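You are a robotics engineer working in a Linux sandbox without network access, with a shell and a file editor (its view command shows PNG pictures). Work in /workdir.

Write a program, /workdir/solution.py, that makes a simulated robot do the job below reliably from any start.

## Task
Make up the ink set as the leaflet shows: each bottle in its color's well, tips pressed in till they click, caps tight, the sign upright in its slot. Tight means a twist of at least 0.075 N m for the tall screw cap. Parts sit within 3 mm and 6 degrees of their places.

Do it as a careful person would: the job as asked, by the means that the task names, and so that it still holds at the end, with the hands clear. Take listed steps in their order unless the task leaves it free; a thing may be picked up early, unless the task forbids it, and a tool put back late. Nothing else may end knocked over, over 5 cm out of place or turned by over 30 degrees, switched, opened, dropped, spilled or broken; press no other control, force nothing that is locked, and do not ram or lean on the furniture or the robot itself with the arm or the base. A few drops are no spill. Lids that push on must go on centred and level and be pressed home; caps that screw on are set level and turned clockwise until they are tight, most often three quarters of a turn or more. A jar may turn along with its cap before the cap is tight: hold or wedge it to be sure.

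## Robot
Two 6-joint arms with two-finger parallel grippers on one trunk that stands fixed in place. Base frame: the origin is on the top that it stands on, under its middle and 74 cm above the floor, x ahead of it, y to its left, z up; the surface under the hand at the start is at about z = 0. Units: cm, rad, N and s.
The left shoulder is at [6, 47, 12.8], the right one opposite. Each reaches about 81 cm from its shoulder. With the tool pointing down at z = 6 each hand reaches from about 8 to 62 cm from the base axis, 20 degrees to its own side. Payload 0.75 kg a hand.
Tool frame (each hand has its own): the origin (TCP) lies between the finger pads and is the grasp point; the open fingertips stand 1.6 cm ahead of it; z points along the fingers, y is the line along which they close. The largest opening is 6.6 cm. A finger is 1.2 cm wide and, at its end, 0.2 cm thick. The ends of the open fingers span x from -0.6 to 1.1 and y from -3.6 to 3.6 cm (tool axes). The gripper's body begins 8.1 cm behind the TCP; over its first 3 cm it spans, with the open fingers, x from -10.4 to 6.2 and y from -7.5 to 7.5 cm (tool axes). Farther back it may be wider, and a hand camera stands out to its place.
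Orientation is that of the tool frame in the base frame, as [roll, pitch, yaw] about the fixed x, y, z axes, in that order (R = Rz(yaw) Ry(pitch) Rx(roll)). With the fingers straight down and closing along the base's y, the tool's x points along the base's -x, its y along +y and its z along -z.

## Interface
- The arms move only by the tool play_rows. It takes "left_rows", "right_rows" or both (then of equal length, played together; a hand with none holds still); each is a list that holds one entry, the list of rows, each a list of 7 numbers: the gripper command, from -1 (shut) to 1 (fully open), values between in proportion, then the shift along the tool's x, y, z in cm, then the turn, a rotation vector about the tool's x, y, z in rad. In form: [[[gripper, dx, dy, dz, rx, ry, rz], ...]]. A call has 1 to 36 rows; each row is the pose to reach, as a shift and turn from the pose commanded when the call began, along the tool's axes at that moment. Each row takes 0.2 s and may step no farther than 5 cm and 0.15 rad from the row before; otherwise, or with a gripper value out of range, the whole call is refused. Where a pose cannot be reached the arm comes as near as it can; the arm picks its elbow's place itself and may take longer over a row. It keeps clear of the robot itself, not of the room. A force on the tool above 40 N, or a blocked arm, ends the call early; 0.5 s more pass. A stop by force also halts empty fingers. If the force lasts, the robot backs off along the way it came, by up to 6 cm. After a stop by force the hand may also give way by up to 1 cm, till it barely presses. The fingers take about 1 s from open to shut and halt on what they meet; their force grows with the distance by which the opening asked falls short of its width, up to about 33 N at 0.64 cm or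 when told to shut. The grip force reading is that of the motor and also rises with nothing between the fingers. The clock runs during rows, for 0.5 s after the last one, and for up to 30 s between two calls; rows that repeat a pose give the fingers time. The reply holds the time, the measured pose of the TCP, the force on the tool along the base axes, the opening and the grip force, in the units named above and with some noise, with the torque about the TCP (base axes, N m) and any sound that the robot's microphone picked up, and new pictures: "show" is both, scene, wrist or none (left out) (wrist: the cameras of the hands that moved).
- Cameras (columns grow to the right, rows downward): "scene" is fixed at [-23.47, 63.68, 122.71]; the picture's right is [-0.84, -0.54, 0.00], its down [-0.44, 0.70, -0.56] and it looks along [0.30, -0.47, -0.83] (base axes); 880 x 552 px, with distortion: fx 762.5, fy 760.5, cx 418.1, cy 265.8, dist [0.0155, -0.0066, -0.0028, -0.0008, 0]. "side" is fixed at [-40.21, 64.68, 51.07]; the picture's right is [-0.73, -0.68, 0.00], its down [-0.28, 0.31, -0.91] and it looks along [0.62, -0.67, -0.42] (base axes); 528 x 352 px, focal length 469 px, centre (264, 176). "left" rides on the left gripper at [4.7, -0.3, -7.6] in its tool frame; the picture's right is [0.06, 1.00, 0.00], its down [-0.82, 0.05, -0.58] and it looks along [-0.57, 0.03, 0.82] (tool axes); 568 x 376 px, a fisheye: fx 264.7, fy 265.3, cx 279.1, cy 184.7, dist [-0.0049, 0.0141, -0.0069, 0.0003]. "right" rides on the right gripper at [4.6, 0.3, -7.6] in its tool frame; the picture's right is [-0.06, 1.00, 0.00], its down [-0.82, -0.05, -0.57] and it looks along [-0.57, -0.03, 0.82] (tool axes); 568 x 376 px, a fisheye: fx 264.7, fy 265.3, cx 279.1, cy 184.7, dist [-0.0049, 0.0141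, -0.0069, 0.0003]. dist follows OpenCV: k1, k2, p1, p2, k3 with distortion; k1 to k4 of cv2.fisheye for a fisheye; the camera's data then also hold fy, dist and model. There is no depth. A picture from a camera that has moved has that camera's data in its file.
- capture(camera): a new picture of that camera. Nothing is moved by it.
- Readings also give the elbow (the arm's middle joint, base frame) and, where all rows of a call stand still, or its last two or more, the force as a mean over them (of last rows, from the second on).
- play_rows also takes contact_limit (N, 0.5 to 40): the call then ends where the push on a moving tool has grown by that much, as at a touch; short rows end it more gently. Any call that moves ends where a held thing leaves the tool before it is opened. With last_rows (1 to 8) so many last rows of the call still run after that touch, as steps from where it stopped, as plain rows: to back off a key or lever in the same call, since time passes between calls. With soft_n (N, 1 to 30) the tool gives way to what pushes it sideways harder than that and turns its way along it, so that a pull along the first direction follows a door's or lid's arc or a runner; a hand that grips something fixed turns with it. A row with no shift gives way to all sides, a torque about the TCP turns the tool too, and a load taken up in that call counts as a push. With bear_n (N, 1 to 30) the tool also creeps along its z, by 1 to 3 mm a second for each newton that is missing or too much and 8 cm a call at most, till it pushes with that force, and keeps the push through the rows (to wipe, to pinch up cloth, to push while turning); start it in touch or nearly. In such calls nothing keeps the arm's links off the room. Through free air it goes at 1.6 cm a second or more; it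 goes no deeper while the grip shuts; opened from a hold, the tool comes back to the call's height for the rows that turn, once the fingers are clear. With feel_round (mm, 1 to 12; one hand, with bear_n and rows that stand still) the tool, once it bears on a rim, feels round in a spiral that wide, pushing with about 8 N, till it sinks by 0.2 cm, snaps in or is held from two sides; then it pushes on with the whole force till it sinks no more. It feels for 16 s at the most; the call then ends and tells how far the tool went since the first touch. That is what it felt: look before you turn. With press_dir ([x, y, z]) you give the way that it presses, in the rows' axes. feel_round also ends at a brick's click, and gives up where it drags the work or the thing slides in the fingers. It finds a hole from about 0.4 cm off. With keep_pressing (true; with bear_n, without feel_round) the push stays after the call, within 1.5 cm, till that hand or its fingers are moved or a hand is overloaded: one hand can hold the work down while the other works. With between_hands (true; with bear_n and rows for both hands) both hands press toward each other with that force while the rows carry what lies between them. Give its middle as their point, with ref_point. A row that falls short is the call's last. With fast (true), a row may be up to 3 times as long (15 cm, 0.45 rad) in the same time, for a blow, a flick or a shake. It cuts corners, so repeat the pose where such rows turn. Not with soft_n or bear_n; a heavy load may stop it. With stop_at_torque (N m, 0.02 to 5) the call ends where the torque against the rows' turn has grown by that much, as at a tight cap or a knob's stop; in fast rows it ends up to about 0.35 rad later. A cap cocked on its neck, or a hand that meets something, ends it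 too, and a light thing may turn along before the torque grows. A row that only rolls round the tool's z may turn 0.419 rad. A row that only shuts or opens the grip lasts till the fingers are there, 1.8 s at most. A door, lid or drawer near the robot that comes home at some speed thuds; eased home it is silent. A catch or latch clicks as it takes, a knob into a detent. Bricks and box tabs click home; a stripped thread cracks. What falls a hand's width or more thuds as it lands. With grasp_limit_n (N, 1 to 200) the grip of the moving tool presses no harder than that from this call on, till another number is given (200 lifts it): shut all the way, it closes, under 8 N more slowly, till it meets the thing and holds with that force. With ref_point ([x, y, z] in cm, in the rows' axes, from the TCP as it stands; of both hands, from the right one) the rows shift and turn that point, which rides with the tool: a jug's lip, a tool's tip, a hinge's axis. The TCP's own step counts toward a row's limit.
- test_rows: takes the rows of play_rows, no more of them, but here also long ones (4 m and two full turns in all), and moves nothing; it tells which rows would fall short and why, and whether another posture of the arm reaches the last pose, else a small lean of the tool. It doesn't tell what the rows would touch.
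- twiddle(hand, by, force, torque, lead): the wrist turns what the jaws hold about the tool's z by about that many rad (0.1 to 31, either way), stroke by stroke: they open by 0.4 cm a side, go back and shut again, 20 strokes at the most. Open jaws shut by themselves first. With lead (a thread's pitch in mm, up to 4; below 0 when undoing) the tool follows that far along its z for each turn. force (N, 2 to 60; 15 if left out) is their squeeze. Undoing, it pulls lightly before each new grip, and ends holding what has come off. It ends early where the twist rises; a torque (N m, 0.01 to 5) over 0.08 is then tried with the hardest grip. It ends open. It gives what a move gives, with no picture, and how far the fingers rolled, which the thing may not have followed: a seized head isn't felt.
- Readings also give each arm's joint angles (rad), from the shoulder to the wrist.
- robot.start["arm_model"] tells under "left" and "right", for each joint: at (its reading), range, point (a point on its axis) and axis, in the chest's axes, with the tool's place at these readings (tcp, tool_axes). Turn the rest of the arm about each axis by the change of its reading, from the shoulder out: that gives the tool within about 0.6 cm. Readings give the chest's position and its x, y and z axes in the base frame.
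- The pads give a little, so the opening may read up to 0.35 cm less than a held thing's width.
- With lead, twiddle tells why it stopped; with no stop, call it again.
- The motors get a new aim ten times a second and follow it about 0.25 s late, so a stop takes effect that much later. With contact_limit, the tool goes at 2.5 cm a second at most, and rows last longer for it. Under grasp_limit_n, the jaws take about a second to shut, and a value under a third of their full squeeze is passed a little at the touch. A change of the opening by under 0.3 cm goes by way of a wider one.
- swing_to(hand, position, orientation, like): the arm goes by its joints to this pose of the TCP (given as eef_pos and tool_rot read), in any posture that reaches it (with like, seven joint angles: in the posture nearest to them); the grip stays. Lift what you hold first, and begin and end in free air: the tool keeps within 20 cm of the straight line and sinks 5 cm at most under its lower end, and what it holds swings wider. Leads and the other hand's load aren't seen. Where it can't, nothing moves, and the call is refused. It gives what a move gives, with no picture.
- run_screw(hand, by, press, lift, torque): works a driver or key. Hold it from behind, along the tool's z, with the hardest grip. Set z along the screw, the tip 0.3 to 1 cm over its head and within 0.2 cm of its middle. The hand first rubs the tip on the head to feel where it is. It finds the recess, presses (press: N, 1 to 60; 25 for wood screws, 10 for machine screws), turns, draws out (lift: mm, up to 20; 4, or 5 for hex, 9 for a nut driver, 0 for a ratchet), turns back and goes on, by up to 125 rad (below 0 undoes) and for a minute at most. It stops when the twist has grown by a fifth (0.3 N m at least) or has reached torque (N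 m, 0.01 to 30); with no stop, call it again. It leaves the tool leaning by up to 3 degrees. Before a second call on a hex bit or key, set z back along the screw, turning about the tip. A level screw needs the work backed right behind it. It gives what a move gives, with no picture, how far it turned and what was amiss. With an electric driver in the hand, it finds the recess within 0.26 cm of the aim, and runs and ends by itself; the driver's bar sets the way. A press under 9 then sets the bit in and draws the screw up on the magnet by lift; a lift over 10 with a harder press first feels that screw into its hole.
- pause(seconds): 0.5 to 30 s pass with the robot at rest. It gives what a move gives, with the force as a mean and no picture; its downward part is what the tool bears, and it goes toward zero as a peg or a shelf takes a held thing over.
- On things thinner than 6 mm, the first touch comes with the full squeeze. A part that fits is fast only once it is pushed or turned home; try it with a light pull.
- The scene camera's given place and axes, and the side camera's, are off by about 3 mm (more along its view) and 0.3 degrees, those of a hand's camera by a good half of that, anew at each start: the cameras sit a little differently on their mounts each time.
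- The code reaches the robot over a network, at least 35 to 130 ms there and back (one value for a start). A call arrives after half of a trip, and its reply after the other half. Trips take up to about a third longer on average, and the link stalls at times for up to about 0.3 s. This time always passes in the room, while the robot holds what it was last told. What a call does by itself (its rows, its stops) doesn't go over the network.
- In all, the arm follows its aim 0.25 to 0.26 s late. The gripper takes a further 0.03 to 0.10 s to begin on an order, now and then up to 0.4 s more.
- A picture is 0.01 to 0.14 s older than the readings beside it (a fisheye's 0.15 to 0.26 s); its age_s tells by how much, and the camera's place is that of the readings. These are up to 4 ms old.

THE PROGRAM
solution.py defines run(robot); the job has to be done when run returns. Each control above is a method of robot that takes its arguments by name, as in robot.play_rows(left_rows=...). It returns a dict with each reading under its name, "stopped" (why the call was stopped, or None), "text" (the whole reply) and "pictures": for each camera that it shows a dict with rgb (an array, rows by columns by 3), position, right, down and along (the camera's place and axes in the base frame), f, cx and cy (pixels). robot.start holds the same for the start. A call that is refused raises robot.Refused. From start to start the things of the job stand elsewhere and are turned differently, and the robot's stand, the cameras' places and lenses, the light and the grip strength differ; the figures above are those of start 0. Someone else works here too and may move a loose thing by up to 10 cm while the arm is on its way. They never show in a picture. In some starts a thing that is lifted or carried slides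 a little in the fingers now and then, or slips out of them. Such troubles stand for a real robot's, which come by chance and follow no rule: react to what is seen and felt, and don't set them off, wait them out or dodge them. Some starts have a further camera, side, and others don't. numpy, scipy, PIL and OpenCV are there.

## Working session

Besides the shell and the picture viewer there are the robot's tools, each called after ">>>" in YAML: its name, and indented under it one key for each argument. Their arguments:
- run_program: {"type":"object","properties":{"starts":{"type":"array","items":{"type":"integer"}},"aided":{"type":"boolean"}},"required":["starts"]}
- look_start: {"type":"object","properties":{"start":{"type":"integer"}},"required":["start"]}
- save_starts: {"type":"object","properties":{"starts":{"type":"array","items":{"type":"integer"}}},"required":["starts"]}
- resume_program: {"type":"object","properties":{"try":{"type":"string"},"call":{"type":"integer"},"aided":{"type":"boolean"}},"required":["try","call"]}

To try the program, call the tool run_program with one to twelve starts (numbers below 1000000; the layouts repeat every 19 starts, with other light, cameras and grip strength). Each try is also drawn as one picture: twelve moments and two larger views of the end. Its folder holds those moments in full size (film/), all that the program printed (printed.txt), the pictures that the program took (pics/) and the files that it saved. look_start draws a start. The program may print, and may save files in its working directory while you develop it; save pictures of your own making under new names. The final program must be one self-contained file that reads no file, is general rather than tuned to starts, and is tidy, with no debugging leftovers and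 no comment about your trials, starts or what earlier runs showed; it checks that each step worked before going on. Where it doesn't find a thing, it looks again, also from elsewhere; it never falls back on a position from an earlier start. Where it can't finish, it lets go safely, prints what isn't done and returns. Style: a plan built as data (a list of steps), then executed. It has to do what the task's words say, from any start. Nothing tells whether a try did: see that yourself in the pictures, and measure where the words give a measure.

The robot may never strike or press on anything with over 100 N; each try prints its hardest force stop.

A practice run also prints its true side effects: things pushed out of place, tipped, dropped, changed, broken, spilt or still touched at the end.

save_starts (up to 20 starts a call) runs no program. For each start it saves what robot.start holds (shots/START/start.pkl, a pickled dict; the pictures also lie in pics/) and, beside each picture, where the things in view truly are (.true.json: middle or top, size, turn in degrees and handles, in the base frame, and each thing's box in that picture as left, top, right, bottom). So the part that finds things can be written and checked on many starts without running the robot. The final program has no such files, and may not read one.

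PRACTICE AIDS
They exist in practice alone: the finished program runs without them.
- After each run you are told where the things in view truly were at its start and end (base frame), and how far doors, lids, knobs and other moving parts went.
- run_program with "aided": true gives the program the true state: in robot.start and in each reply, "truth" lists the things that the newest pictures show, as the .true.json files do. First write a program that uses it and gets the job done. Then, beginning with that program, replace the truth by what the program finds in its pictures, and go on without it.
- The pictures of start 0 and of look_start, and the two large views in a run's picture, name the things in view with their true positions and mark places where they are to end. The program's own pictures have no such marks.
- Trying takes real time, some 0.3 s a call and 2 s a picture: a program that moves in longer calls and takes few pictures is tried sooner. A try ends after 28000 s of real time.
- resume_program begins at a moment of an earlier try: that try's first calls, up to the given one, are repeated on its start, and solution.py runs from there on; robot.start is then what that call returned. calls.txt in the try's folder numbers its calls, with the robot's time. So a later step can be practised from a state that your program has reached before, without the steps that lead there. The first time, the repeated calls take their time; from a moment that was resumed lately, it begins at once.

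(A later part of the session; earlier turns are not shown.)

View /workdir/view/a.jpg

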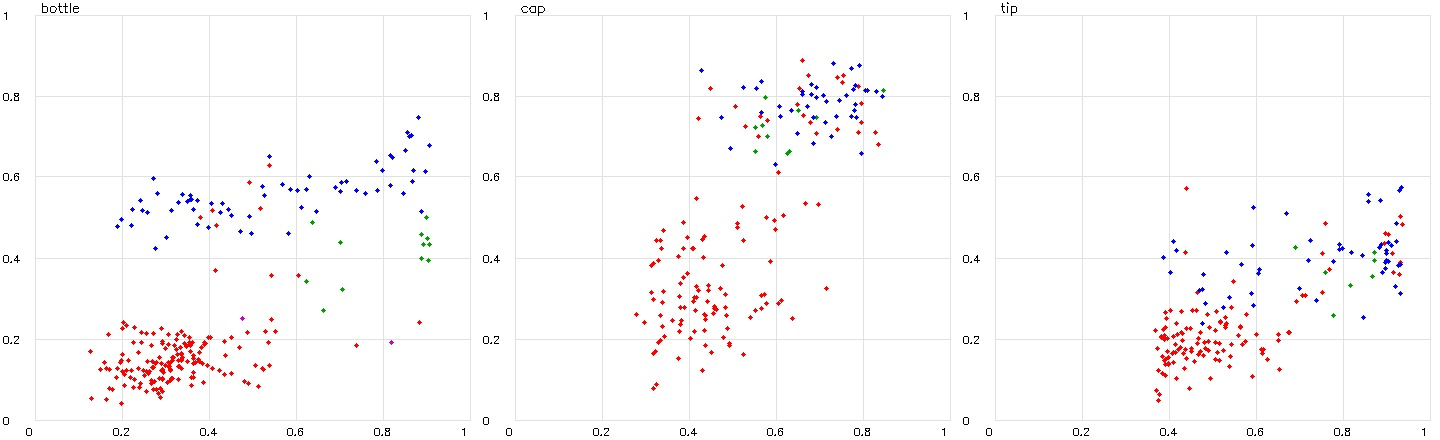

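```bash
cd /workdir/dev; wc -l src/*.py; cat src/p1*.py src/p2*.py
```

```text
  159 src/p1_geometry.py
   71 src/p2_models.py
  354 src/p3_vision.py
  156 src/p4_finding.py
  287 src/p5_arm.py
   91 src/p6_planning.py
  197 src/p7_bench.py
  255 src/p8_job.py
   43 src/p9_plan.py
 1613 total
"""Make up the ink set: bottles into their wells, tips clicked in, caps tightened, sign into its slot.

All poses are 4 x 4 matrices in cm.  The world frame lies on the table under the middle of the six
wells, x toward the leaflet and z up.  A part's frame lies in the middle of its foot, z along its axis.
"""
import contextlib
import functools
import itertools
from collections import namedtuple

import cv2
import numpy as np
from scipy.spatial.transform import Rotation

# ---------------------------------------------------------------------------------------------
# Geometry
# ---------------------------------------------------------------------------------------------

X, Y, Z = np.eye(3)


def unit(v):
    v = np.asarray(v, float)
    return v / np.maximum(np.linalg.norm(v, axis=-1, keepdims=True), 1e-12)


def shift(x=0.0, y=0.0, z=0.0):
    pose = np.eye(4)
    pose[:3, 3] = x, y, z
    return pose


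def turn(vector):
    pose = np.eye(4)
    pose[:3, :3] = cv2.Rodrigues(np.asarray(vector, float))[0]
    return pose


def rotvec(pose):
    return Rotation.from_matrix(pose[:3, :3]).as_rotvec()


def inverse(pose):
    return np.linalg.inv(pose)


def apply(pose, points):
    return np.asarray(points, float) @ pose[:3, :3].T + pose[:3, 3]


def nudged(pose, twist):
    """The pose shifted by twist[:3] and turned about its own origin by twist[3:], in world axes."""
    new = turn(twist[3:]) @ pose
    new[:3, 3] = pose[:3, 3] + twist[:3]
    return new


def twist_between(old, new):
    return np.r_[new[:3, 3] - old[:3, 3], rotvec(new[:3, :3] @ old[:3, :3].T)]


def raised(pose, height):
    return shift(z=height) @ pose


def pointing_down(facing, tilt):
    """A tool's turn: fingers down, then tilted to point toward the heading that it faces."""
    return turn(Z * facing) @ turn(Y * (np.pi - tilt))


def lean(pose):
    """Angle between a frame's z and the vertical."""
    return float(np.arccos(np.clip(pose[2, 2], -1, 1)))


def heading(vector):
    return float(np.arctan2(vector[1], vector[0]))


def wrapped(angle, period=2 * np.pi):
    return (angle + period / 2) % period - period / 2


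def pose_jacobian(function, values, step=1e-5):
    """Twist of function(values) per unit of each value."""
    here = function(values)
    columns = []
    for change in np.eye(len(values)) * step:
        there = function(values + change)
        spin = there[:3, :3] @ here[:3, :3].T
        columns.append([*(there[:3, 3] - here[:3, 3]), spin[2, 1], spin[0, 2], spin[1, 0]])
    return np.array(columns).T / step


def box_corners(low, high):
    return np.array(list(itertools.product(*zip(low, high))), float)


def circle(radius, z, count=24):
    angles = np.arange(count) * 2 * np.pi / count
    return np.c_[radius * np.cos(angles), radius * np.sin(angles), np.full(count, z)]


Solid = namedtuple("Solid", "pose half round")


def block(low, high, pose=np.eye(4)):
    return Solid(pose @ shift(*np.add(low, high) / 2), np.subtract(high, low) / 2, False)


def post(radius, bottom, top, pose=np.eye(4)):
    return block((-radius, -radius, bottom), (radius, radius, top), pose)._replace(round=True)


def rod(start, end, radius):
    along = np.subtract(end, start)
    pose = shift(*start) @ turn(Z * heading(along)) @ turn(Y * np.arccos(unit(along)[2]))
    return post(radius, 0, np.linalg.norm(along), pose)


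def moved(pose, solids):
    return [solid._replace(pose=pose @ solid.pose) for solid in solids]


class Obstacles:
    """Blocks and posts that things must keep clear of and that cameras cannot see through."""

    def __init__(self, solids):
        self.frames = inverse(np.array([solid.pose for solid in solids]))
        self.half = np.array([solid.half for solid in solids])[:, :, None]
        self.round = np.array([solid.round for solid in solids])[:, None]

    def local(self, points, chosen=slice(None)):
        return self.frames[chosen, :3, :3] @ points.T + self.frames[chosen, :3, 3:]

    def distances(self, points, chosen=slice(None)):
        local, half = np.abs(self.local(points, chosen)), self.half[chosen]
        x, y, z = np.moveaxis(local - half, 1, 0)
        x = np.where(self.round[chosen], np.sqrt(local[:, 0] ** 2 + local[:, 1] ** 2) - half[:, 0], x)
        y = np.where(self.round[chosen], -np.inf, y)
        outside = np.sqrt(sum(np.maximum(gap, 0) ** 2 for gap in (x, y, z)))
        return outside + np.minimum(np.maximum(np.maximum(x, y), z), 0)

    def clearance(self, points, enough=3.0):
        """The least distance of these points from any obstacle; more than enough counts as enough."""
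        middle = points.mean(0, keepdims=True)
        near = self.distances(middle)[:, 0] < np.sqrt(((points - middle) ** 2).sum(1).max()) + enough
        return self.distances(points, near).min(initial=enough)

    def hide(self, eye, points):
        start = self.local(eye[None])
        ray = self.local(points) - start + 1e-9
        first, second = (-self.half - start) / ray, (self.half - start) / ray
        enters, leaves = np.minimum(first, second).max(1), np.maximum(first, second).min(1)
        nearest = np.clip(-(start * ray)[:, :2].sum(1) / (ray[:, :2] ** 2).sum(1), enters, np.minimum(leaves, 1))
        passes = self.round & (((start + nearest[:, None] * ray)[:, :2] ** 2).sum(1) > self.half[:, 0] ** 2)
        return ((enters < leaves) & (enters > 0) & (enters < 1) & ~passes).any(0)


# ---------------------------------------------------------------------------------------------
# The station and the parts
# ---------------------------------------------------------------------------------------------

Colour = namedtuple("Colour", "hue width well")
COLOURS = {
    "red": Colour(356, 14, (-3.4, 7.0)),
    "orange": Colour(22, 10, (-3.4, 0.0)),
    "yellow": Colour(52, 11, (-3.4, -7.0)),
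    "green": Colour(130, 35, (3.4, 7.0)),
    "blue": Colour(222, 18, (3.4, 0.0)),
    "purple": Colour(268, 24, (3.4, -7.0)),
}
BOARD_Z, TRAY_Z, WELL_Z = 1.2, 3.22, 4.78
BOARD = np.array([[-16.33, -31.43], [17.5, 31.43]])
TRAY = np.array([[-7.3, -10.66], [8.65, 10.66]])
WELL_OUTSIDE, WELL_INSIDE = 1.85, 1.5
SLOT_X, SLOT_Z, HOLDER_X = 7.55, 4.3, 14.6
LEAFLET = shift(19.2) @ turn(Y * np.radians(30))

FLOORS = [block((-200, -200, -9), (200, 200, 0)), block((*BOARD[0], -9), (*BOARD[1], BOARD_Z))]
STATION = [block((*TRAY[0], 0), (*TRAY[1], TRAY_Z))]
STATION += [block((-WELL_OUTSIDE,) * 3, (WELL_OUTSIDE, WELL_OUTSIDE, WELL_Z), shift(*colour.well))
            for colour in COLOURS.values()]
FIXTURES = [block((-0.6, -4.5, 0), (0.6, 4.5, SLOT_Z), shift(SLOT_X)),
            block((-0.9, -4.8, 0), (0.9, 4.8, 2.4), shift(HOLDER_X)),
            block((0, -21, 0), (0.6, 21, 30), LEAFLET),
            block((19.2, -21, 0), (35, 21, 0.2))]
FIXTURES += [post(1.0, 0, 2.0, shift(x, y)) for x in (-5.0, -11.0) for y in (-16.1, -22.1, -28.1)]
WALLS = [block((36, -200, 0), (200, 200, 200)), block((-200, -200, 0), (200, -68, 200))]

# The robot's own mast, in its base frame.
MAST = [post(5.2, 0, 4.5), post(4.2, 4.5, 10), rod((-1, 0, 9), (-11, 0, 40), 3), post(11, 36, 70, shift(-8))]

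# A kind of part: its height and half its width, the height at which it is gripped and by which point of
# the pads, how far it sinks into its place, the turns about its axis that leave it the same, the outline
# (radius, z) of what is round about it, and the solids that stand for it as an obstacle.
Kind = namedtuple("Kind", "name height radius grip pad depth spins profile solids")
QUARTER_TURNS, ANY_TURN = np.arange(4) * np.pi / 2, np.arange(16) * np.pi / 8
BOTTLE = Kind("bottle", 6.2, 1.4, 3.1, (0.3, 0, 0.9), WELL_Z - TRAY_Z, QUARTER_TURNS,
              [(0, 4.9), (0.86, 4.9), (0.86, 6.2), (0, 6.2)],
              [block((-1.4, -1.4, 0), (1.4, 1.4, 4.5)), post(0.9, 4.5, 6.2)])
TIP = Kind("tip", 3.2, 0.75, 1.22, (0.35, 0, 1.35), 0.7, ANY_TURN,
           [(0, 0), (0.55, 0), (0.55, 0.7), (0.75, 0.7), (0.75, 1.6), (0.3, 2.0), (0.18, 3.2), (0, 3.2)],
           [post(0.75, 0, 2.0), post(0.4, 2.0, 3.2)])
CAP = Kind("cap", 4.2, 1.25, 2.3, (0.3, 0, 0.9), 1.9, ANY_TURN,
           [(0, 0), (1.25, 0), (1.25, 2.0), (1.2, 4.1), (1.1, 4.2), (0, 4.2)], [post(1.25, 0, 4.2)])
SIGN = Kind("sign", 12.5, 0.15, 10.7, (0.3, 0, 0.9), SLOT_Z - TRAY_Z, [0.0], [],
            [block((-4, -0.15, 0), (4, 0.15, 12.5))])

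# Heights over a bottle's foot of a tip that is home, and of a cap that is loose and tight.
TIP_HOME, CAP_LOOSE, CAP_TIGHT = 5.5, 5.5, 5.0
SIGN_IN_HOLDER = shift(HOLDER_X, 0, BOARD_Z) @ turn(Z * np.pi / 2)
SIGN_IN_SLOT = shift(SLOT_X, 0, TRAY_Z) @ turn(Z * np.pi / 2)


def floor_height(points):
    """Height of the table, the board or the tray under these points."""
    flat = np.asarray(points)[..., :2]
    on_board, on_tray = (((flat > low) & (flat < high)).all(-1) for low, high in (BOARD, TRAY))
    return np.where(on_tray, TRAY_Z, on_board * BOARD_Z)


def standing(x, y, yaw=0.0):
    return shift(x, y, floor_height((x, y))) @ turn(Z * yaw)


def lying(kind, x, y, yaw):
    return standing(x, y, yaw) @ shift(-kind.height / 2, 0, kind.radius) @ turn(Y * np.pi / 2)
```

```bash
cd /workdir/dev; cat src/p3*.py src/p4*.py
```

```text
# ---------------------------------------------------------------------------------------------
# Pictures: cameras, colours, and fitting a model's edges to them
# ---------------------------------------------------------------------------------------------

class View:
    """One picture with the pose of its camera."""

    def __init__(self, picture, pose, balance, solids=()):
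        self.pose, self.solids = pose, list(solids)
        self.focal = np.array([picture["f"], picture.get("fy", picture["f"])], float)
        self.centre = np.array([picture["cx"], picture["cy"]], float)
        self.fisheye = picture.get("model") == "fisheye"
        self.dist = np.array(picture.get("dist", np.zeros(5)), float)
        self.image = cv2.GaussianBlur((picture["rgb"] * balance).astype(np.float32), (0, 0), 0.8)
        self.free = np.ones(self.image.shape[:2], np.float32)
        if self.fisheye:
            rows, columns = np.indices(self.free.shape)
            self.free[np.hypot(columns - self.centre[0], rows - self.centre[1]) > 1.06 * self.focal[0]] = 0

    @property
    def eye(self):
        return self.pose[:3, 3]

    def grain(self):
        """Direction of the edge at each pixel as a doubled angle, with a length that fades for faint edges."""
        dx, dy = (cv2.Sobel(self.image, -1, *order, scale=1 / 8) for order in ((1, 0), (0, 1)))
        xx, yy, xy = (dx * dx).sum(-1), (dy * dy).sum(-1), (dx * dy).sum(-1)
        noise = 4 + 6 * np.percentile((xx + yy)[self.free > 0], 30)
        return np.dstack([xx - yy, 2 * xy]) / (xx + yy + np.float32(noise))[..., None]

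    def project(self, points):
        x, y, z = np.moveaxis((np.asarray(points, float) - self.eye) @ self.pose[:3, :3], -1, 0)
        k = self.dist
        if self.fisheye:
            radius = np.hypot(x, y) + 1e-9
            angle = np.arctan2(radius, z)
            gain = angle * np.polyval([*k[3::-1], 1], angle ** 2) / radius
            flat = x * gain, y * gain
        else:
            x, y = np.clip([x / np.maximum(z, 1), y / np.maximum(z, 1)], -1.5, 1.5)
            r2 = x * x + y * y
            gain = np.polyval([k[4], k[1], k[0], 1], r2)
            flat = (x * gain + 2 * k[2] * x * y + k[3] * (r2 + 2 * x * x),
                    y * gain + 2 * k[3] * x * y + k[2] * (r2 + 2 * y * y))
        return np.stack(flat, -1) * self.focal + self.centre

    def scale(self, points):
        """Pixels per cm at these points."""
        return self.focal[0] / np.linalg.norm(points - self.eye, axis=-1)

    def blockers(self, others):
        solids = self.solids + list(others)
        return Obstacles(solids) if solids else None

    def sees(self, points, blockers):
        seen = sample(self.free, self.project(points)) > 0.9
        if blockers:
            seen[seen] = ~blockers.hide(self.eye, points[seen])
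        return seen

    def whiten(self):
        """Take out the camera's colour cast by the white of the tray.  Gives the gains used."""
        lanes = [(x, y) for x in (-6.3, 0) for y in np.arange(-10, 10.1, 0.5)]
        lanes += [(x, y) for y in (-9.8, -3.5, 3.5, 9.8) for x in np.arange(-6.5, 6.1, 0.5)]
        colours = sample(self.image, self.project(np.c_[lanes, np.full(len(lanes), TRAY_Z)]))
        colours = colours[is_pale(colours) & (colours.min(1) > 70) & (colours.max(1) < 245)]
        white = np.median(colours, axis=0) if len(colours) > 15 else np.ones(3)
        self.image *= white.mean() / white
        return white.mean() / white

    def cover(self, outline):
        """Rule out the part of the picture within a closed line of points."""
        dense = np.vstack([np.linspace(a, b, 12) for a, b in zip(outline, np.roll(outline, -1, 0))])
        polygon = [np.round(self.project(dense)).astype(np.int32)]
        cv2.fillPoly(self.free, polygon, 0)
        cv2.polylines(self.free, polygon, True, 0, 3)


def camera_pose(picture):
    u, _, v = np.linalg.svd(np.array([picture["right"], picture["down"], picture["along"]], float).T)
    pose = shift(*picture["position"])
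    pose[:3, :3] = u @ v
    return pose


def sample(image, pixels):
    """Values of an image at fractional pixels of any array shape; zero outside it."""
    count, width = pixels.size // 2, 512
    grid = np.zeros((count // width + 1, width, 2), np.float32)
    grid.reshape(-1, 2)[:count] = pixels.reshape(-1, 2)
    values = cv2.remap(image, grid, None, cv2.INTER_LINEAR)
    return values.reshape((-1,) + image.shape[2:])[:count].reshape(pixels.shape[:-1] + image.shape[2:])


def to_hsv(rgb):
    row = np.ascontiguousarray(rgb, np.float32).reshape(1, -1, 3)
    hsv = cv2.cvtColor(row, cv2.COLOR_RGB2HSV) if row.size else row
    return np.moveaxis(hsv.reshape(rgb.shape), -1, 0)


def has_hue(rgb, hue, width, saturation):
    h, s, v = to_hsv(rgb)
    return (np.abs(wrapped(h - hue, 360)) < width) & (s > saturation) & (v > 20)


def hue_direction(hue):
    rgb = cv2.cvtColor(np.float32([[[hue, 1, 1]]]), cv2.COLOR_HSV2RGB).ravel()
    return unit(rgb - rgb.mean())


def is_pale(rgb):
    return (rgb.min(-1) > 0.68 * rgb.max(-1)) & (rgb.max(-1) > 50)


def is_grey(rgb):
    return rgb.min(-1) > 0.56 * rgb.max(-1)


def is_wood(rgb):
    return has_hue(rgb, 35, 13, 0.22) & (rgb[..., 0] > 50)


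def is_table(rgb):
    return (rgb[..., 2] > np.maximum(0.88 * rgb[..., 0], 50)) & (rgb[..., 2] < 1.6 * rgb[..., 0])


def is_dark(rgb):
    return rgb.max(-1) < 100


def is_anything(rgb):
    return rgb.max(-1) > 0


# Points on a model's edges with their outward directions, the colour direction in which the inside
# exceeds the outside, and tests for the colours on the two sides.
Edges = namedtuple("Edges", "points normals contrast inside outside")
Fit = namedtuple("Fit", "pose covariance found share")
LIGHTER, BLUER = unit([1, 1, 1]), unit([-0.8, 0, 1])
ANY_CHANGE = unit([v for v in itertools.product((-1, 0, 1), repeat=3) if any(v)])


def edge_normals(points, along, outward, eye):
    normals = unit(np.cross(along, points - eye))
    return normals * np.sign((normals * outward).sum(-1))[:, None]


def find_edges(view, edges, pixels, directions, reach):
    """For each point, whether a fitting edge lies within reach pixels of it, and how far out."""
    span = np.ceil(reach.max()) + 3
    steps = np.arange(-span, span + 0.1, 0.5)
    line = pixels[:, None] + directions[:, None] * steps[:, None]
    colours, free = sample(view.image, line), sample(view.free, line) > 0.9
    drop = ((colours[:, :-2] - colours[:, 2:]) @ np.atleast_2d(edges.contrast).T).max(-1)
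    before, peak, after = drop[:, 4:-6], drop[:, 5:-5], drop[:, 6:-4]
    offsets = steps[6:-6]
    good = (peak > 2.5) & (peak >= before) & (peak >= after) & (np.abs(offsets) <= reach[:, None])
    good &= edges.inside(colours[:, 2:-10]) & edges.outside(colours[:, 12:]) & free[:, 4:-8] & free[:, 10:-2]
    best = np.arange(len(pixels)), (good * peak * np.exp(-(offsets / reach[:, None]) ** 2)).argmax(1)
    bend = before[best] - 2 * peak[best] + after[best]
    return good[best], offsets[best[1]] + 0.25 * (before[best] - after[best]) / np.minimum(bend, -1e-6)


def fit_pose(views, model, pose, pivot, spread, others=(), narrowing=(1, 0.6, 0.35, 0.15, 0.05)):
    """Move a pose until the model's edges lie on those of the pictures.

    model(eye) gives the edges seen from a point, both in the model's frame.  The columns of spread
    are the independent twists about the pivot by which the pose is likely to be off.
    """
    anchor = shift(*pivot)
    carried = inverse(anchor) @ pose
    amounts = np.zeros(spread.shape[1])
    information = prior = np.eye(len(amounts))
    found = visible = 0
    sights = [(view, view.blockers(others)) for view in views]
    for share in narrowing:
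        rows, offsets, reaches, visible = [np.zeros((0, len(amounts)))], [[]], [[]], 0
        middle = pivot + spread[:3] @ amounts
        for view, blockers in sights:
            for edges in model(apply(inverse(pose), view.eye)):
                points, normals = apply(pose, edges.points), edges.normals @ pose[:3, :3].T
                pixels = view.project(points)
                seen = view.sees(points, blockers)
                if not seen.any():
                    continue
                points, normals, pixels = points[seen], normals[seen], pixels[seen]
                slope = (view.project(points + 0.01 * normals) - pixels) / 0.01
                row = np.c_[normals, np.cross(points - middle, normals)] @ spread
                row *= np.linalg.norm(slope, axis=1)[:, None]
                reach = 1.8 + share * np.minimum(2.5 * np.linalg.norm(row, axis=1), 14)
                good, offset = find_edges(view, edges, pixels, unit(slope), reach)
                rows.append(row[good])
                offsets.append(offset[good])
                reaches.append(reach[good])
                visible += len(points)
        rows, reaches = np.vstack(rows), np.concatenate(reaches)
        goals = np.concatenate(offsets) + rows @ amounts
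        for softness in (0.6, 0.4, 0.3, 0.3, 0.3):
            weighted = rows.T / (1 + ((goals - rows @ amounts) / (softness * reaches)) ** 2) ** 2
            information = prior + weighted @ rows
            amounts = np.linalg.solve(information, weighted @ goals)
        found = int((np.abs(goals - rows @ amounts) < 1.2).sum())
        pose = nudged(anchor, spread @ amounts) @ carried
    return Fit(pose, spread @ np.linalg.solve(information, spread.T), found, found / max(visible, 1))


def rectangle_edges(eye, corners, bottom, top, step, facing=1):
    """Outline of an upright block, or with facing = -1 of an upright shaft, as points and normals."""
    points, normals = [], []
    for axis, end in itertools.product((0, 1), (0, 1)):
        low, high = corners[:, 1 - axis]
        along, outward = np.eye(3)[1 - axis], np.eye(3)[axis] * (2 * end - 1) * facing
        ahead = (eye[axis] - corners[end, axis]) * outward[axis]
        line = np.outer(np.linspace(low + 0.35, high - 0.35, int((high - low) / step)), along)
        line[:, axis], line[:, 2] = corners[end, axis], bottom if ahead > 0 else top
        wall = ahead * (top - bottom) / ((line - eye) ** 2).sum(1)
        line = line[(wall < 0.002) | (wall > 0.018)]  # a sliver of wall blurs its two edges into one
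        points.append(line)
        normals.append(edge_normals(line, along, outward, eye))
    return np.vstack(points), np.vstack(normals)


def station_edges(eye):
    edges = [Edges(*rectangle_edges(eye, TRAY, BOARD_Z, TRAY_Z, 0.7), BLUER, is_pale, is_wood),
             Edges(*rectangle_edges(eye, BOARD, 0, BOARD_Z, 1.0), unit([1, 0, -1]), is_wood, is_table)]
    for colour in COLOURS.values():
        def painted(rgb, colour=colour):
            return has_hue(rgb, colour.hue, colour.width, 0.4)
        outlines = [rectangle_edges(eye, np.add(colour.well, [[-half], [half]]), TRAY_Z, WELL_Z, 0.45, facing)
                    for half, facing in ((WELL_OUTSIDE, 1), (WELL_INSIDE, -1))]
        edges.append(Edges(*map(np.vstack, zip(*outlines)), hue_direction(colour.hue), painted, is_pale))
    return edges


def best_well_match(view, poses):
    """Of many guesses at the tray's pose, the one that puts the rims on their colours, and how well."""
    rim = np.array([(x, y, 0) for x, y in itertools.product((-1.7, 0, 1.7), repeat=2) if x or y])
    scores = np.zeros(len(poses))
    for colour in COLOURS.values():
        paint = has_hue(view.image, colour.hue, colour.width, 0.58 if colour.hue < 60 else 0.42)
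        paint = cv2.GaussianBlur(paint.astype(np.float32), (0, 0), 2.5)
        points = np.einsum("nij,pj->npi", poses[:, :3, :3], rim + (*colour.well, WELL_Z)) + poses[:, None, :3, 3]
        scores += np.sqrt(sample(paint, view.project(points)).mean(1)) / len(COLOURS)
    return poses[scores.argmax()], scores.max()


# The outline of a finger as the hand's camera sees it, y counted from the finger's pad.
FINGER_OUTLINE = np.array([[1.92, 2.86, -4.0], [0.9, 0, 1.63], [-0.137, 0, 1.638], [-2.478, 0.592, -5.5]])
FINGER_ROOT = np.array([[-3.2, 0.3, -5.6], [-4, 0.3, -7.5], [-4, 9, -9.5], [2.7, 9, -8.5], [2.75, 7, -4.2], [2.75, 3.1, -4.6]])


def finger_edges(opening):
    def model(eye):
        points, normals = [], []
        for side in (-1, 1):
            corners = (FINGER_OUTLINE + Y * opening / 2) * (1, side, 1)
            spans = np.linspace(0.35, 0.95, 12), np.linspace(0.25, 0.75, 6), np.linspace(0.05, 0.85, 14)
            for start, end, span in zip(corners, corners[1:], spans):
                line = start + np.outer(span, end - start)
                points.append(line)
                normals.append(edge_normals(line, end - start, line - corners.mean(0), eye))
        return [Edges(np.vstack(points), np.vstack(normals), -LIGHTER, is_dark, is_anything)]
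    return model


def ring_edges(eye, radius, z, facing=1):
    points = circle(radius, z, int(10 + 22 * radius))
    outward = unit(points * (1, 1, 0)) * facing
    return points, edge_normals(points, np.cross(Z, outward), outward, eye)


def meets_profile(profile, eye, points):
    """Whether the lines of sight through these points meet a round body."""
    rays = points[:, None] + unit(points - eye)[:, None] * np.arange(-4, 4, 0.15)[:, None]
    radii, heights = np.transpose(profile)
    return (np.hypot(rays[..., 0], rays[..., 1]) < np.interp(rays[..., 2], heights, radii, 0, 0)).any(1)


def profile_edges(profile, eye):
    """Outline of a round body as points and normals."""
    corners = np.array(profile, float)
    faces = unit(np.diff(corners, axis=0)[:, ::-1] * (1, -1))
    points, normals = [], []
    for start, end, (out, up), before in zip(corners[1:], corners[2:], faces[1:], faces):
        if before[0] * up - before[1] * out > 0:
            ring = circle(*start, int(10 + 22 * start[0]))
            radial = unit(ring * (1, 1, 0))
            below, above = radial * before[0] + Z * before[1], radial * out + Z * up
            rim = ((eye - ring) * below).sum(1) * ((eye - ring) * above).sum(1) < 0
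            points.append(ring[rim])
            normals.append(edge_normals(ring, np.cross(Z, radial), below + above, eye)[rim])
        cosine = (start[0] - up * (eye[2] - start[1]) / (out + 1e-9)) / (np.hypot(*eye[:2]) + 1e-9)
        for angle in heading(eye) + np.arccos(cosine) * np.array([-1, 1]) if abs(cosine) < 1 else ():
            axes = np.array([[np.cos(angle), np.sin(angle), 0], Z])
            count = round(np.linalg.norm(np.cross((end - start) @ axes, unit(eye))) / 0.22)
            points.append((start + np.outer((np.arange(count) + 0.5) / max(count, 1), end - start)) @ axes)
            normals.append(np.tile((out, up) @ axes, (count, 1)))
    points, normals = np.vstack(points), np.vstack(normals)
    clear = ~meets_profile(profile, eye, points + 0.08 * normals)
    return points[clear], normals[clear]


def box_edges(low, high, eye, step=0.25):
    """Outline of a block as points and normals."""
    bounds = np.array([low, high], float)
    front = np.array([eye < bounds[0], eye > bounds[1]])
    points, normals = [], []
    for axis, first, second in itertools.product(range(3), (0, 1), (0, 1)):
        a, b = (axis + 1) % 3, (axis + 2) % 3
        if front[first, a] != front[second, b]:
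            along = np.eye(3)[axis]
            count = int(np.linalg.norm(np.cross(along, unit(eye - bounds.mean(0)))) * (high[axis] - low[axis]) / step)
            line = np.outer(np.linspace(low[axis], high[axis], count + 2)[1:-1], along)
            line[:, a], line[:, b] = bounds[first, a], bounds[second, b]
            points.append(line)
            normals.append(edge_normals(line, along, line - bounds.mean(0), eye))
    return np.vstack(points), np.vstack(normals)


def tip_edges(eye):
    return [Edges(*profile_edges(TIP.profile, eye), ANY_CHANGE, is_grey, is_anything)]


def cap_edges(eye):
    return [Edges(*profile_edges(CAP.profile, eye), -LIGHTER, is_dark, is_anything)]


def bottle_edges(colour):
    def inked(rgb):
        return has_hue(rgb, colour.hue, colour.width + 4, 0.3)

    def model(eye):
        tint = hue_direction(colour.hue)
        points, normals = box_edges((-1.27, -1.27, 0.15), (1.27, 1.27, 3.9), eye)
        clear = ~meets_profile([(1.2, 4.4), (0.9, 4.9), (0.9, 6.2)], eye, points + 0.1 * normals)
        edges = [Edges(points[clear], normals[clear], [tint, unit(tint - LIGHTER)], inked, is_anything),
                 Edges(*profile_edges(BOTTLE.profile, eye), ANY_CHANGE, is_grey, is_anything)]
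        if unit(eye - Z * BOTTLE.height)[2] > 0.4:
            edges.append(Edges(*ring_edges(eye, 0.57, BOTTLE.height, -1), LIGHTER, is_grey, is_anything))
        for face in (turn(Z * spin) for spin in QUARTER_TURNS):
            own_eye = eye @ face[:3, :3]
            if unit(own_eye - (1.4, 0, 3.2))[0] > 0.25:
                points, normals = box_edges((1.4, -1.07, 2.63), (1.4, 1.07, 3.85), own_eye)
                edges.append(Edges(apply(face, points), apply(face, normals), [LIGHTER, -tint], is_grey, is_anything))
        return edges
    return model


def sign_edges(eye):
    points, normals = box_edges((-4, -0.15, 0), (4, 0.15, SIGN.height), eye)
    return [Edges(points, normals, -LIGHTER, is_dark, is_anything)]


# ---------------------------------------------------------------------------------------------
# Finding parts
# ---------------------------------------------------------------------------------------------

def relative_change(inside, outside):
    return (inside - outside) / (np.maximum(inside, outside).mean(-1, keepdims=True) + 25)


def cap_contrast(inside, outside):
    return np.clip(-relative_change(inside, outside).mean(-1) / 0.45, 0, 1) * is_dark(inside) * is_plain(inside)


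def tip_contrast(inside, outside):
    change = relative_change(inside, outside)
    return np.clip(np.maximum(change.mean(-1) / 0.15, (change[..., 2] - change[..., 0]) / 0.2), 0, 1) * is_white(inside)


def bottle_contrast(colour):
    def contrast(inside, outside):
        hue, saturation, _ = to_hsv(inside)
        inked = (np.abs(wrapped(hue - colour.hue, 360)) < colour.width) * np.clip(saturation / 0.2 - 1.2, 0, 1)
        return np.clip(np.linalg.norm(relative_change(inside, outside), axis=-1) / 0.3, 0, 1) * inked
    return contrast


def is_white(rgb):
    return is_pale(rgb) & (rgb[..., 2] > 0.82 * rgb[..., 0])


def is_plain(rgb):
    return np.ptp(rgb, axis=-1) < 12 + 0.3 * rgb.max(-1)


class Part:
    """One thing of the set: how it looks, and where it is while that is known."""

    def __init__(self, name, kind, edges, contrast, sure):
        self.name, self.kind, self.edges, self.contrast, self.sure = name, kind, edges, contrast, sure
        self.pose = self.lost_at = None
        self.fitted = False

    @property
    def middle(self):
        return middle_of(self.kind, self.pose)


def blob_scores(views, part, cells, others):
    """For each spot, how well something of the part's size and colour stands out there in all views."""
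    points = np.c_[cells, floor_height(cells) + part.kind.radius + 0.3]
    total, weights = np.zeros(len(cells)), np.full(len(cells), 4.0)
    for view in views:
        seen = np.flatnonzero(view.scale(points) > 4)
        seen = seen[view.sees(points[seen], view.blockers(others))]
        pixels, scale = view.project(points[seen]), view.scale(points[seen])
        spokes = part.kind.radius * scale[:, None, None] * circle(1, 0, 12)[:, :2]
        inside = sample(view.image, pixels[:, None] + 0.4 * spokes[:, ::2]).mean(1, keepdims=True)
        contrast = part.contrast(inside, sample(view.image, pixels[:, None] + 1.8 * spokes))
        total[seen] += scale * np.sort(np.minimum(contrast[:, :6], contrast[:, 6:]))[:, 1:4].mean(1)
        weights[seen] += scale
    return total / weights


def outline_scores(views, model, pose, offsets, others):
    """How well a model's outline shows with the pose shifted by each offset, and how much of it is in sight."""
    total, weight = np.zeros(len(offsets)), 0.0
    for view in views:
        outlines, blockers = model(apply(inverse(pose), view.eye)), view.blockers(others)
        worth = min(view.scale(pose[:3, 3]), 20) / sum(len(edges.points) for edges in outlines)
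        for edges in outlines:
            points, normals = apply(pose, edges.points), edges.normals @ pose[:3, :3].T
            seen = view.sees(points, blockers)
            points, normals = points[seen], normals[seen]
            outward = unit(view.project(points + 0.01 * normals) - view.project(points))
            doubled = np.c_[outward[:, 0] ** 2 - outward[:, 1] ** 2, 2 * outward.prod(1)]
            pixels = view.project(points + offsets[:, None])
            match = (sample(view.grain, pixels) * doubled).sum(-1)
            total += worth * np.where(edges.inside(sample(view.image, pixels - 2 * outward)), match, 0).sum(1)
            weight += worth * len(points)
    return total / (weight + 2), weight


def square_grid(reach, step):
    line = np.arange(-reach, reach + step / 2, step)
    return np.array(list(itertools.product(line, line, [0.0])))


Sighting = namedtuple("Sighting", "pose score weight")


def middle_of(kind, pose):
    return apply(pose, Z * kind.height / 2)


def best_of(views, part, poses, offsets, others):
    best = Sighting(poses[0], -1, 0)
    for pose in poses:
        scores, weight = outline_scores(views, part.edges, pose, offsets, others)
        if scores.max() > best.score:
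            best = Sighting(shift(*offsets[scores.argmax()]) @ pose, scores.max(), weight)
    return best


def refined(views, part, pose, others, doubt=0.2):
    """Fit a part that rests about at this pose."""
    if part.kind is SIGN:
        pivot, spread = pose[:3, 3], [0.08, 0.15, 0.03, 0.003, 0.05, 0.012]
    else:
        pivot, spread = middle_of(part.kind, pose), [doubt, doubt, 0.04, 0, 0, 0.6 * doubt]
    fit = fit_pose(views, part.edges, pose, pivot, np.diag(spread), others)
    return best_of(views, part, [fit.pose], np.zeros((1, 3)), others)


def examine(views, part, spot, others):
    """The resting pose near a spot in which the part fits the pictures best."""
    point = np.array([[*spot, floor_height(spot) + part.kind.radius]])
    views = [view for view in views if view.sees(point, view.blockers(others))[0]]
    views = sorted(views, key=lambda view: -view.scale(point[0]))[:5]
    upright = [standing(*spot, yaw) for yaw in np.arange(0, 1.5, np.pi / 8 if part.kind is BOTTLE else 2)]
    fallen = [lying(part.kind, *spot, yaw) for yaw in np.arange(0, 3 if part.kind is CAP else 6, np.pi / 8)]
    offsets = square_grid(part.kind.height / 3.2, 0.25)
    guesses = [best_of(views[:3], part, poses, offsets, others).pose for poses in (upright, fallen)]
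    return max((refined(views, part, pose, others) for pose in guesses), key=lambda sighting: sighting.score)


def peaks(scores, cells, apart, least):
    scores = scores.copy()
    while scores.max(initial=0) > least:
        best = cells[scores.argmax()]
        yield best, scores.max()
        scores[np.linalg.norm(cells - best, axis=1) < apart] = 0


def clear_of(solids, cells, margin):
    points = np.c_[cells, floor_height(cells) + 0.4]
    return cells[np.all([Obstacles([solid]).distances(points)[0] > margin for solid in solids], axis=0)]


def detect(views, parts, cells, others):
    """Give poses to as many of these like parts as the views show surely.  Lists the spots left in doubt."""
    missing, doubts, part = list(parts), [], parts[0]
    cells = clear_of(others, cells, 0.35)
    spots = itertools.islice(peaks(blob_scores(views, part, cells, others), cells, 2.5, 0.08), 2 * len(parts) + 2)
    sightings = [(examine(views, part, spot, others), blob) for spot, blob in spots]
    for (pose, score, weight), blob in sorted(sightings, key=lambda pair: -pair[0].score):
        middle = middle_of(part.kind, pose)
        if Obstacles(others).clearance(middle[None]) < 0.6 * part.kind.radius:
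            continue
        TRACE("sighting", part.name, middle, "UL"[lean(pose) > 1], round(blob, 2), round(score, 2), round(weight), ERROR(part, pose))
        if missing and score > part.sure and weight > 16:
            missing.pop().pose = pose
            others = others + moved(pose, part.kind.solids)
        elif score / part.sure + blob > 0.9:
            doubts.append((score / part.sure + blob, middle))
    return doubts if missing else []
```

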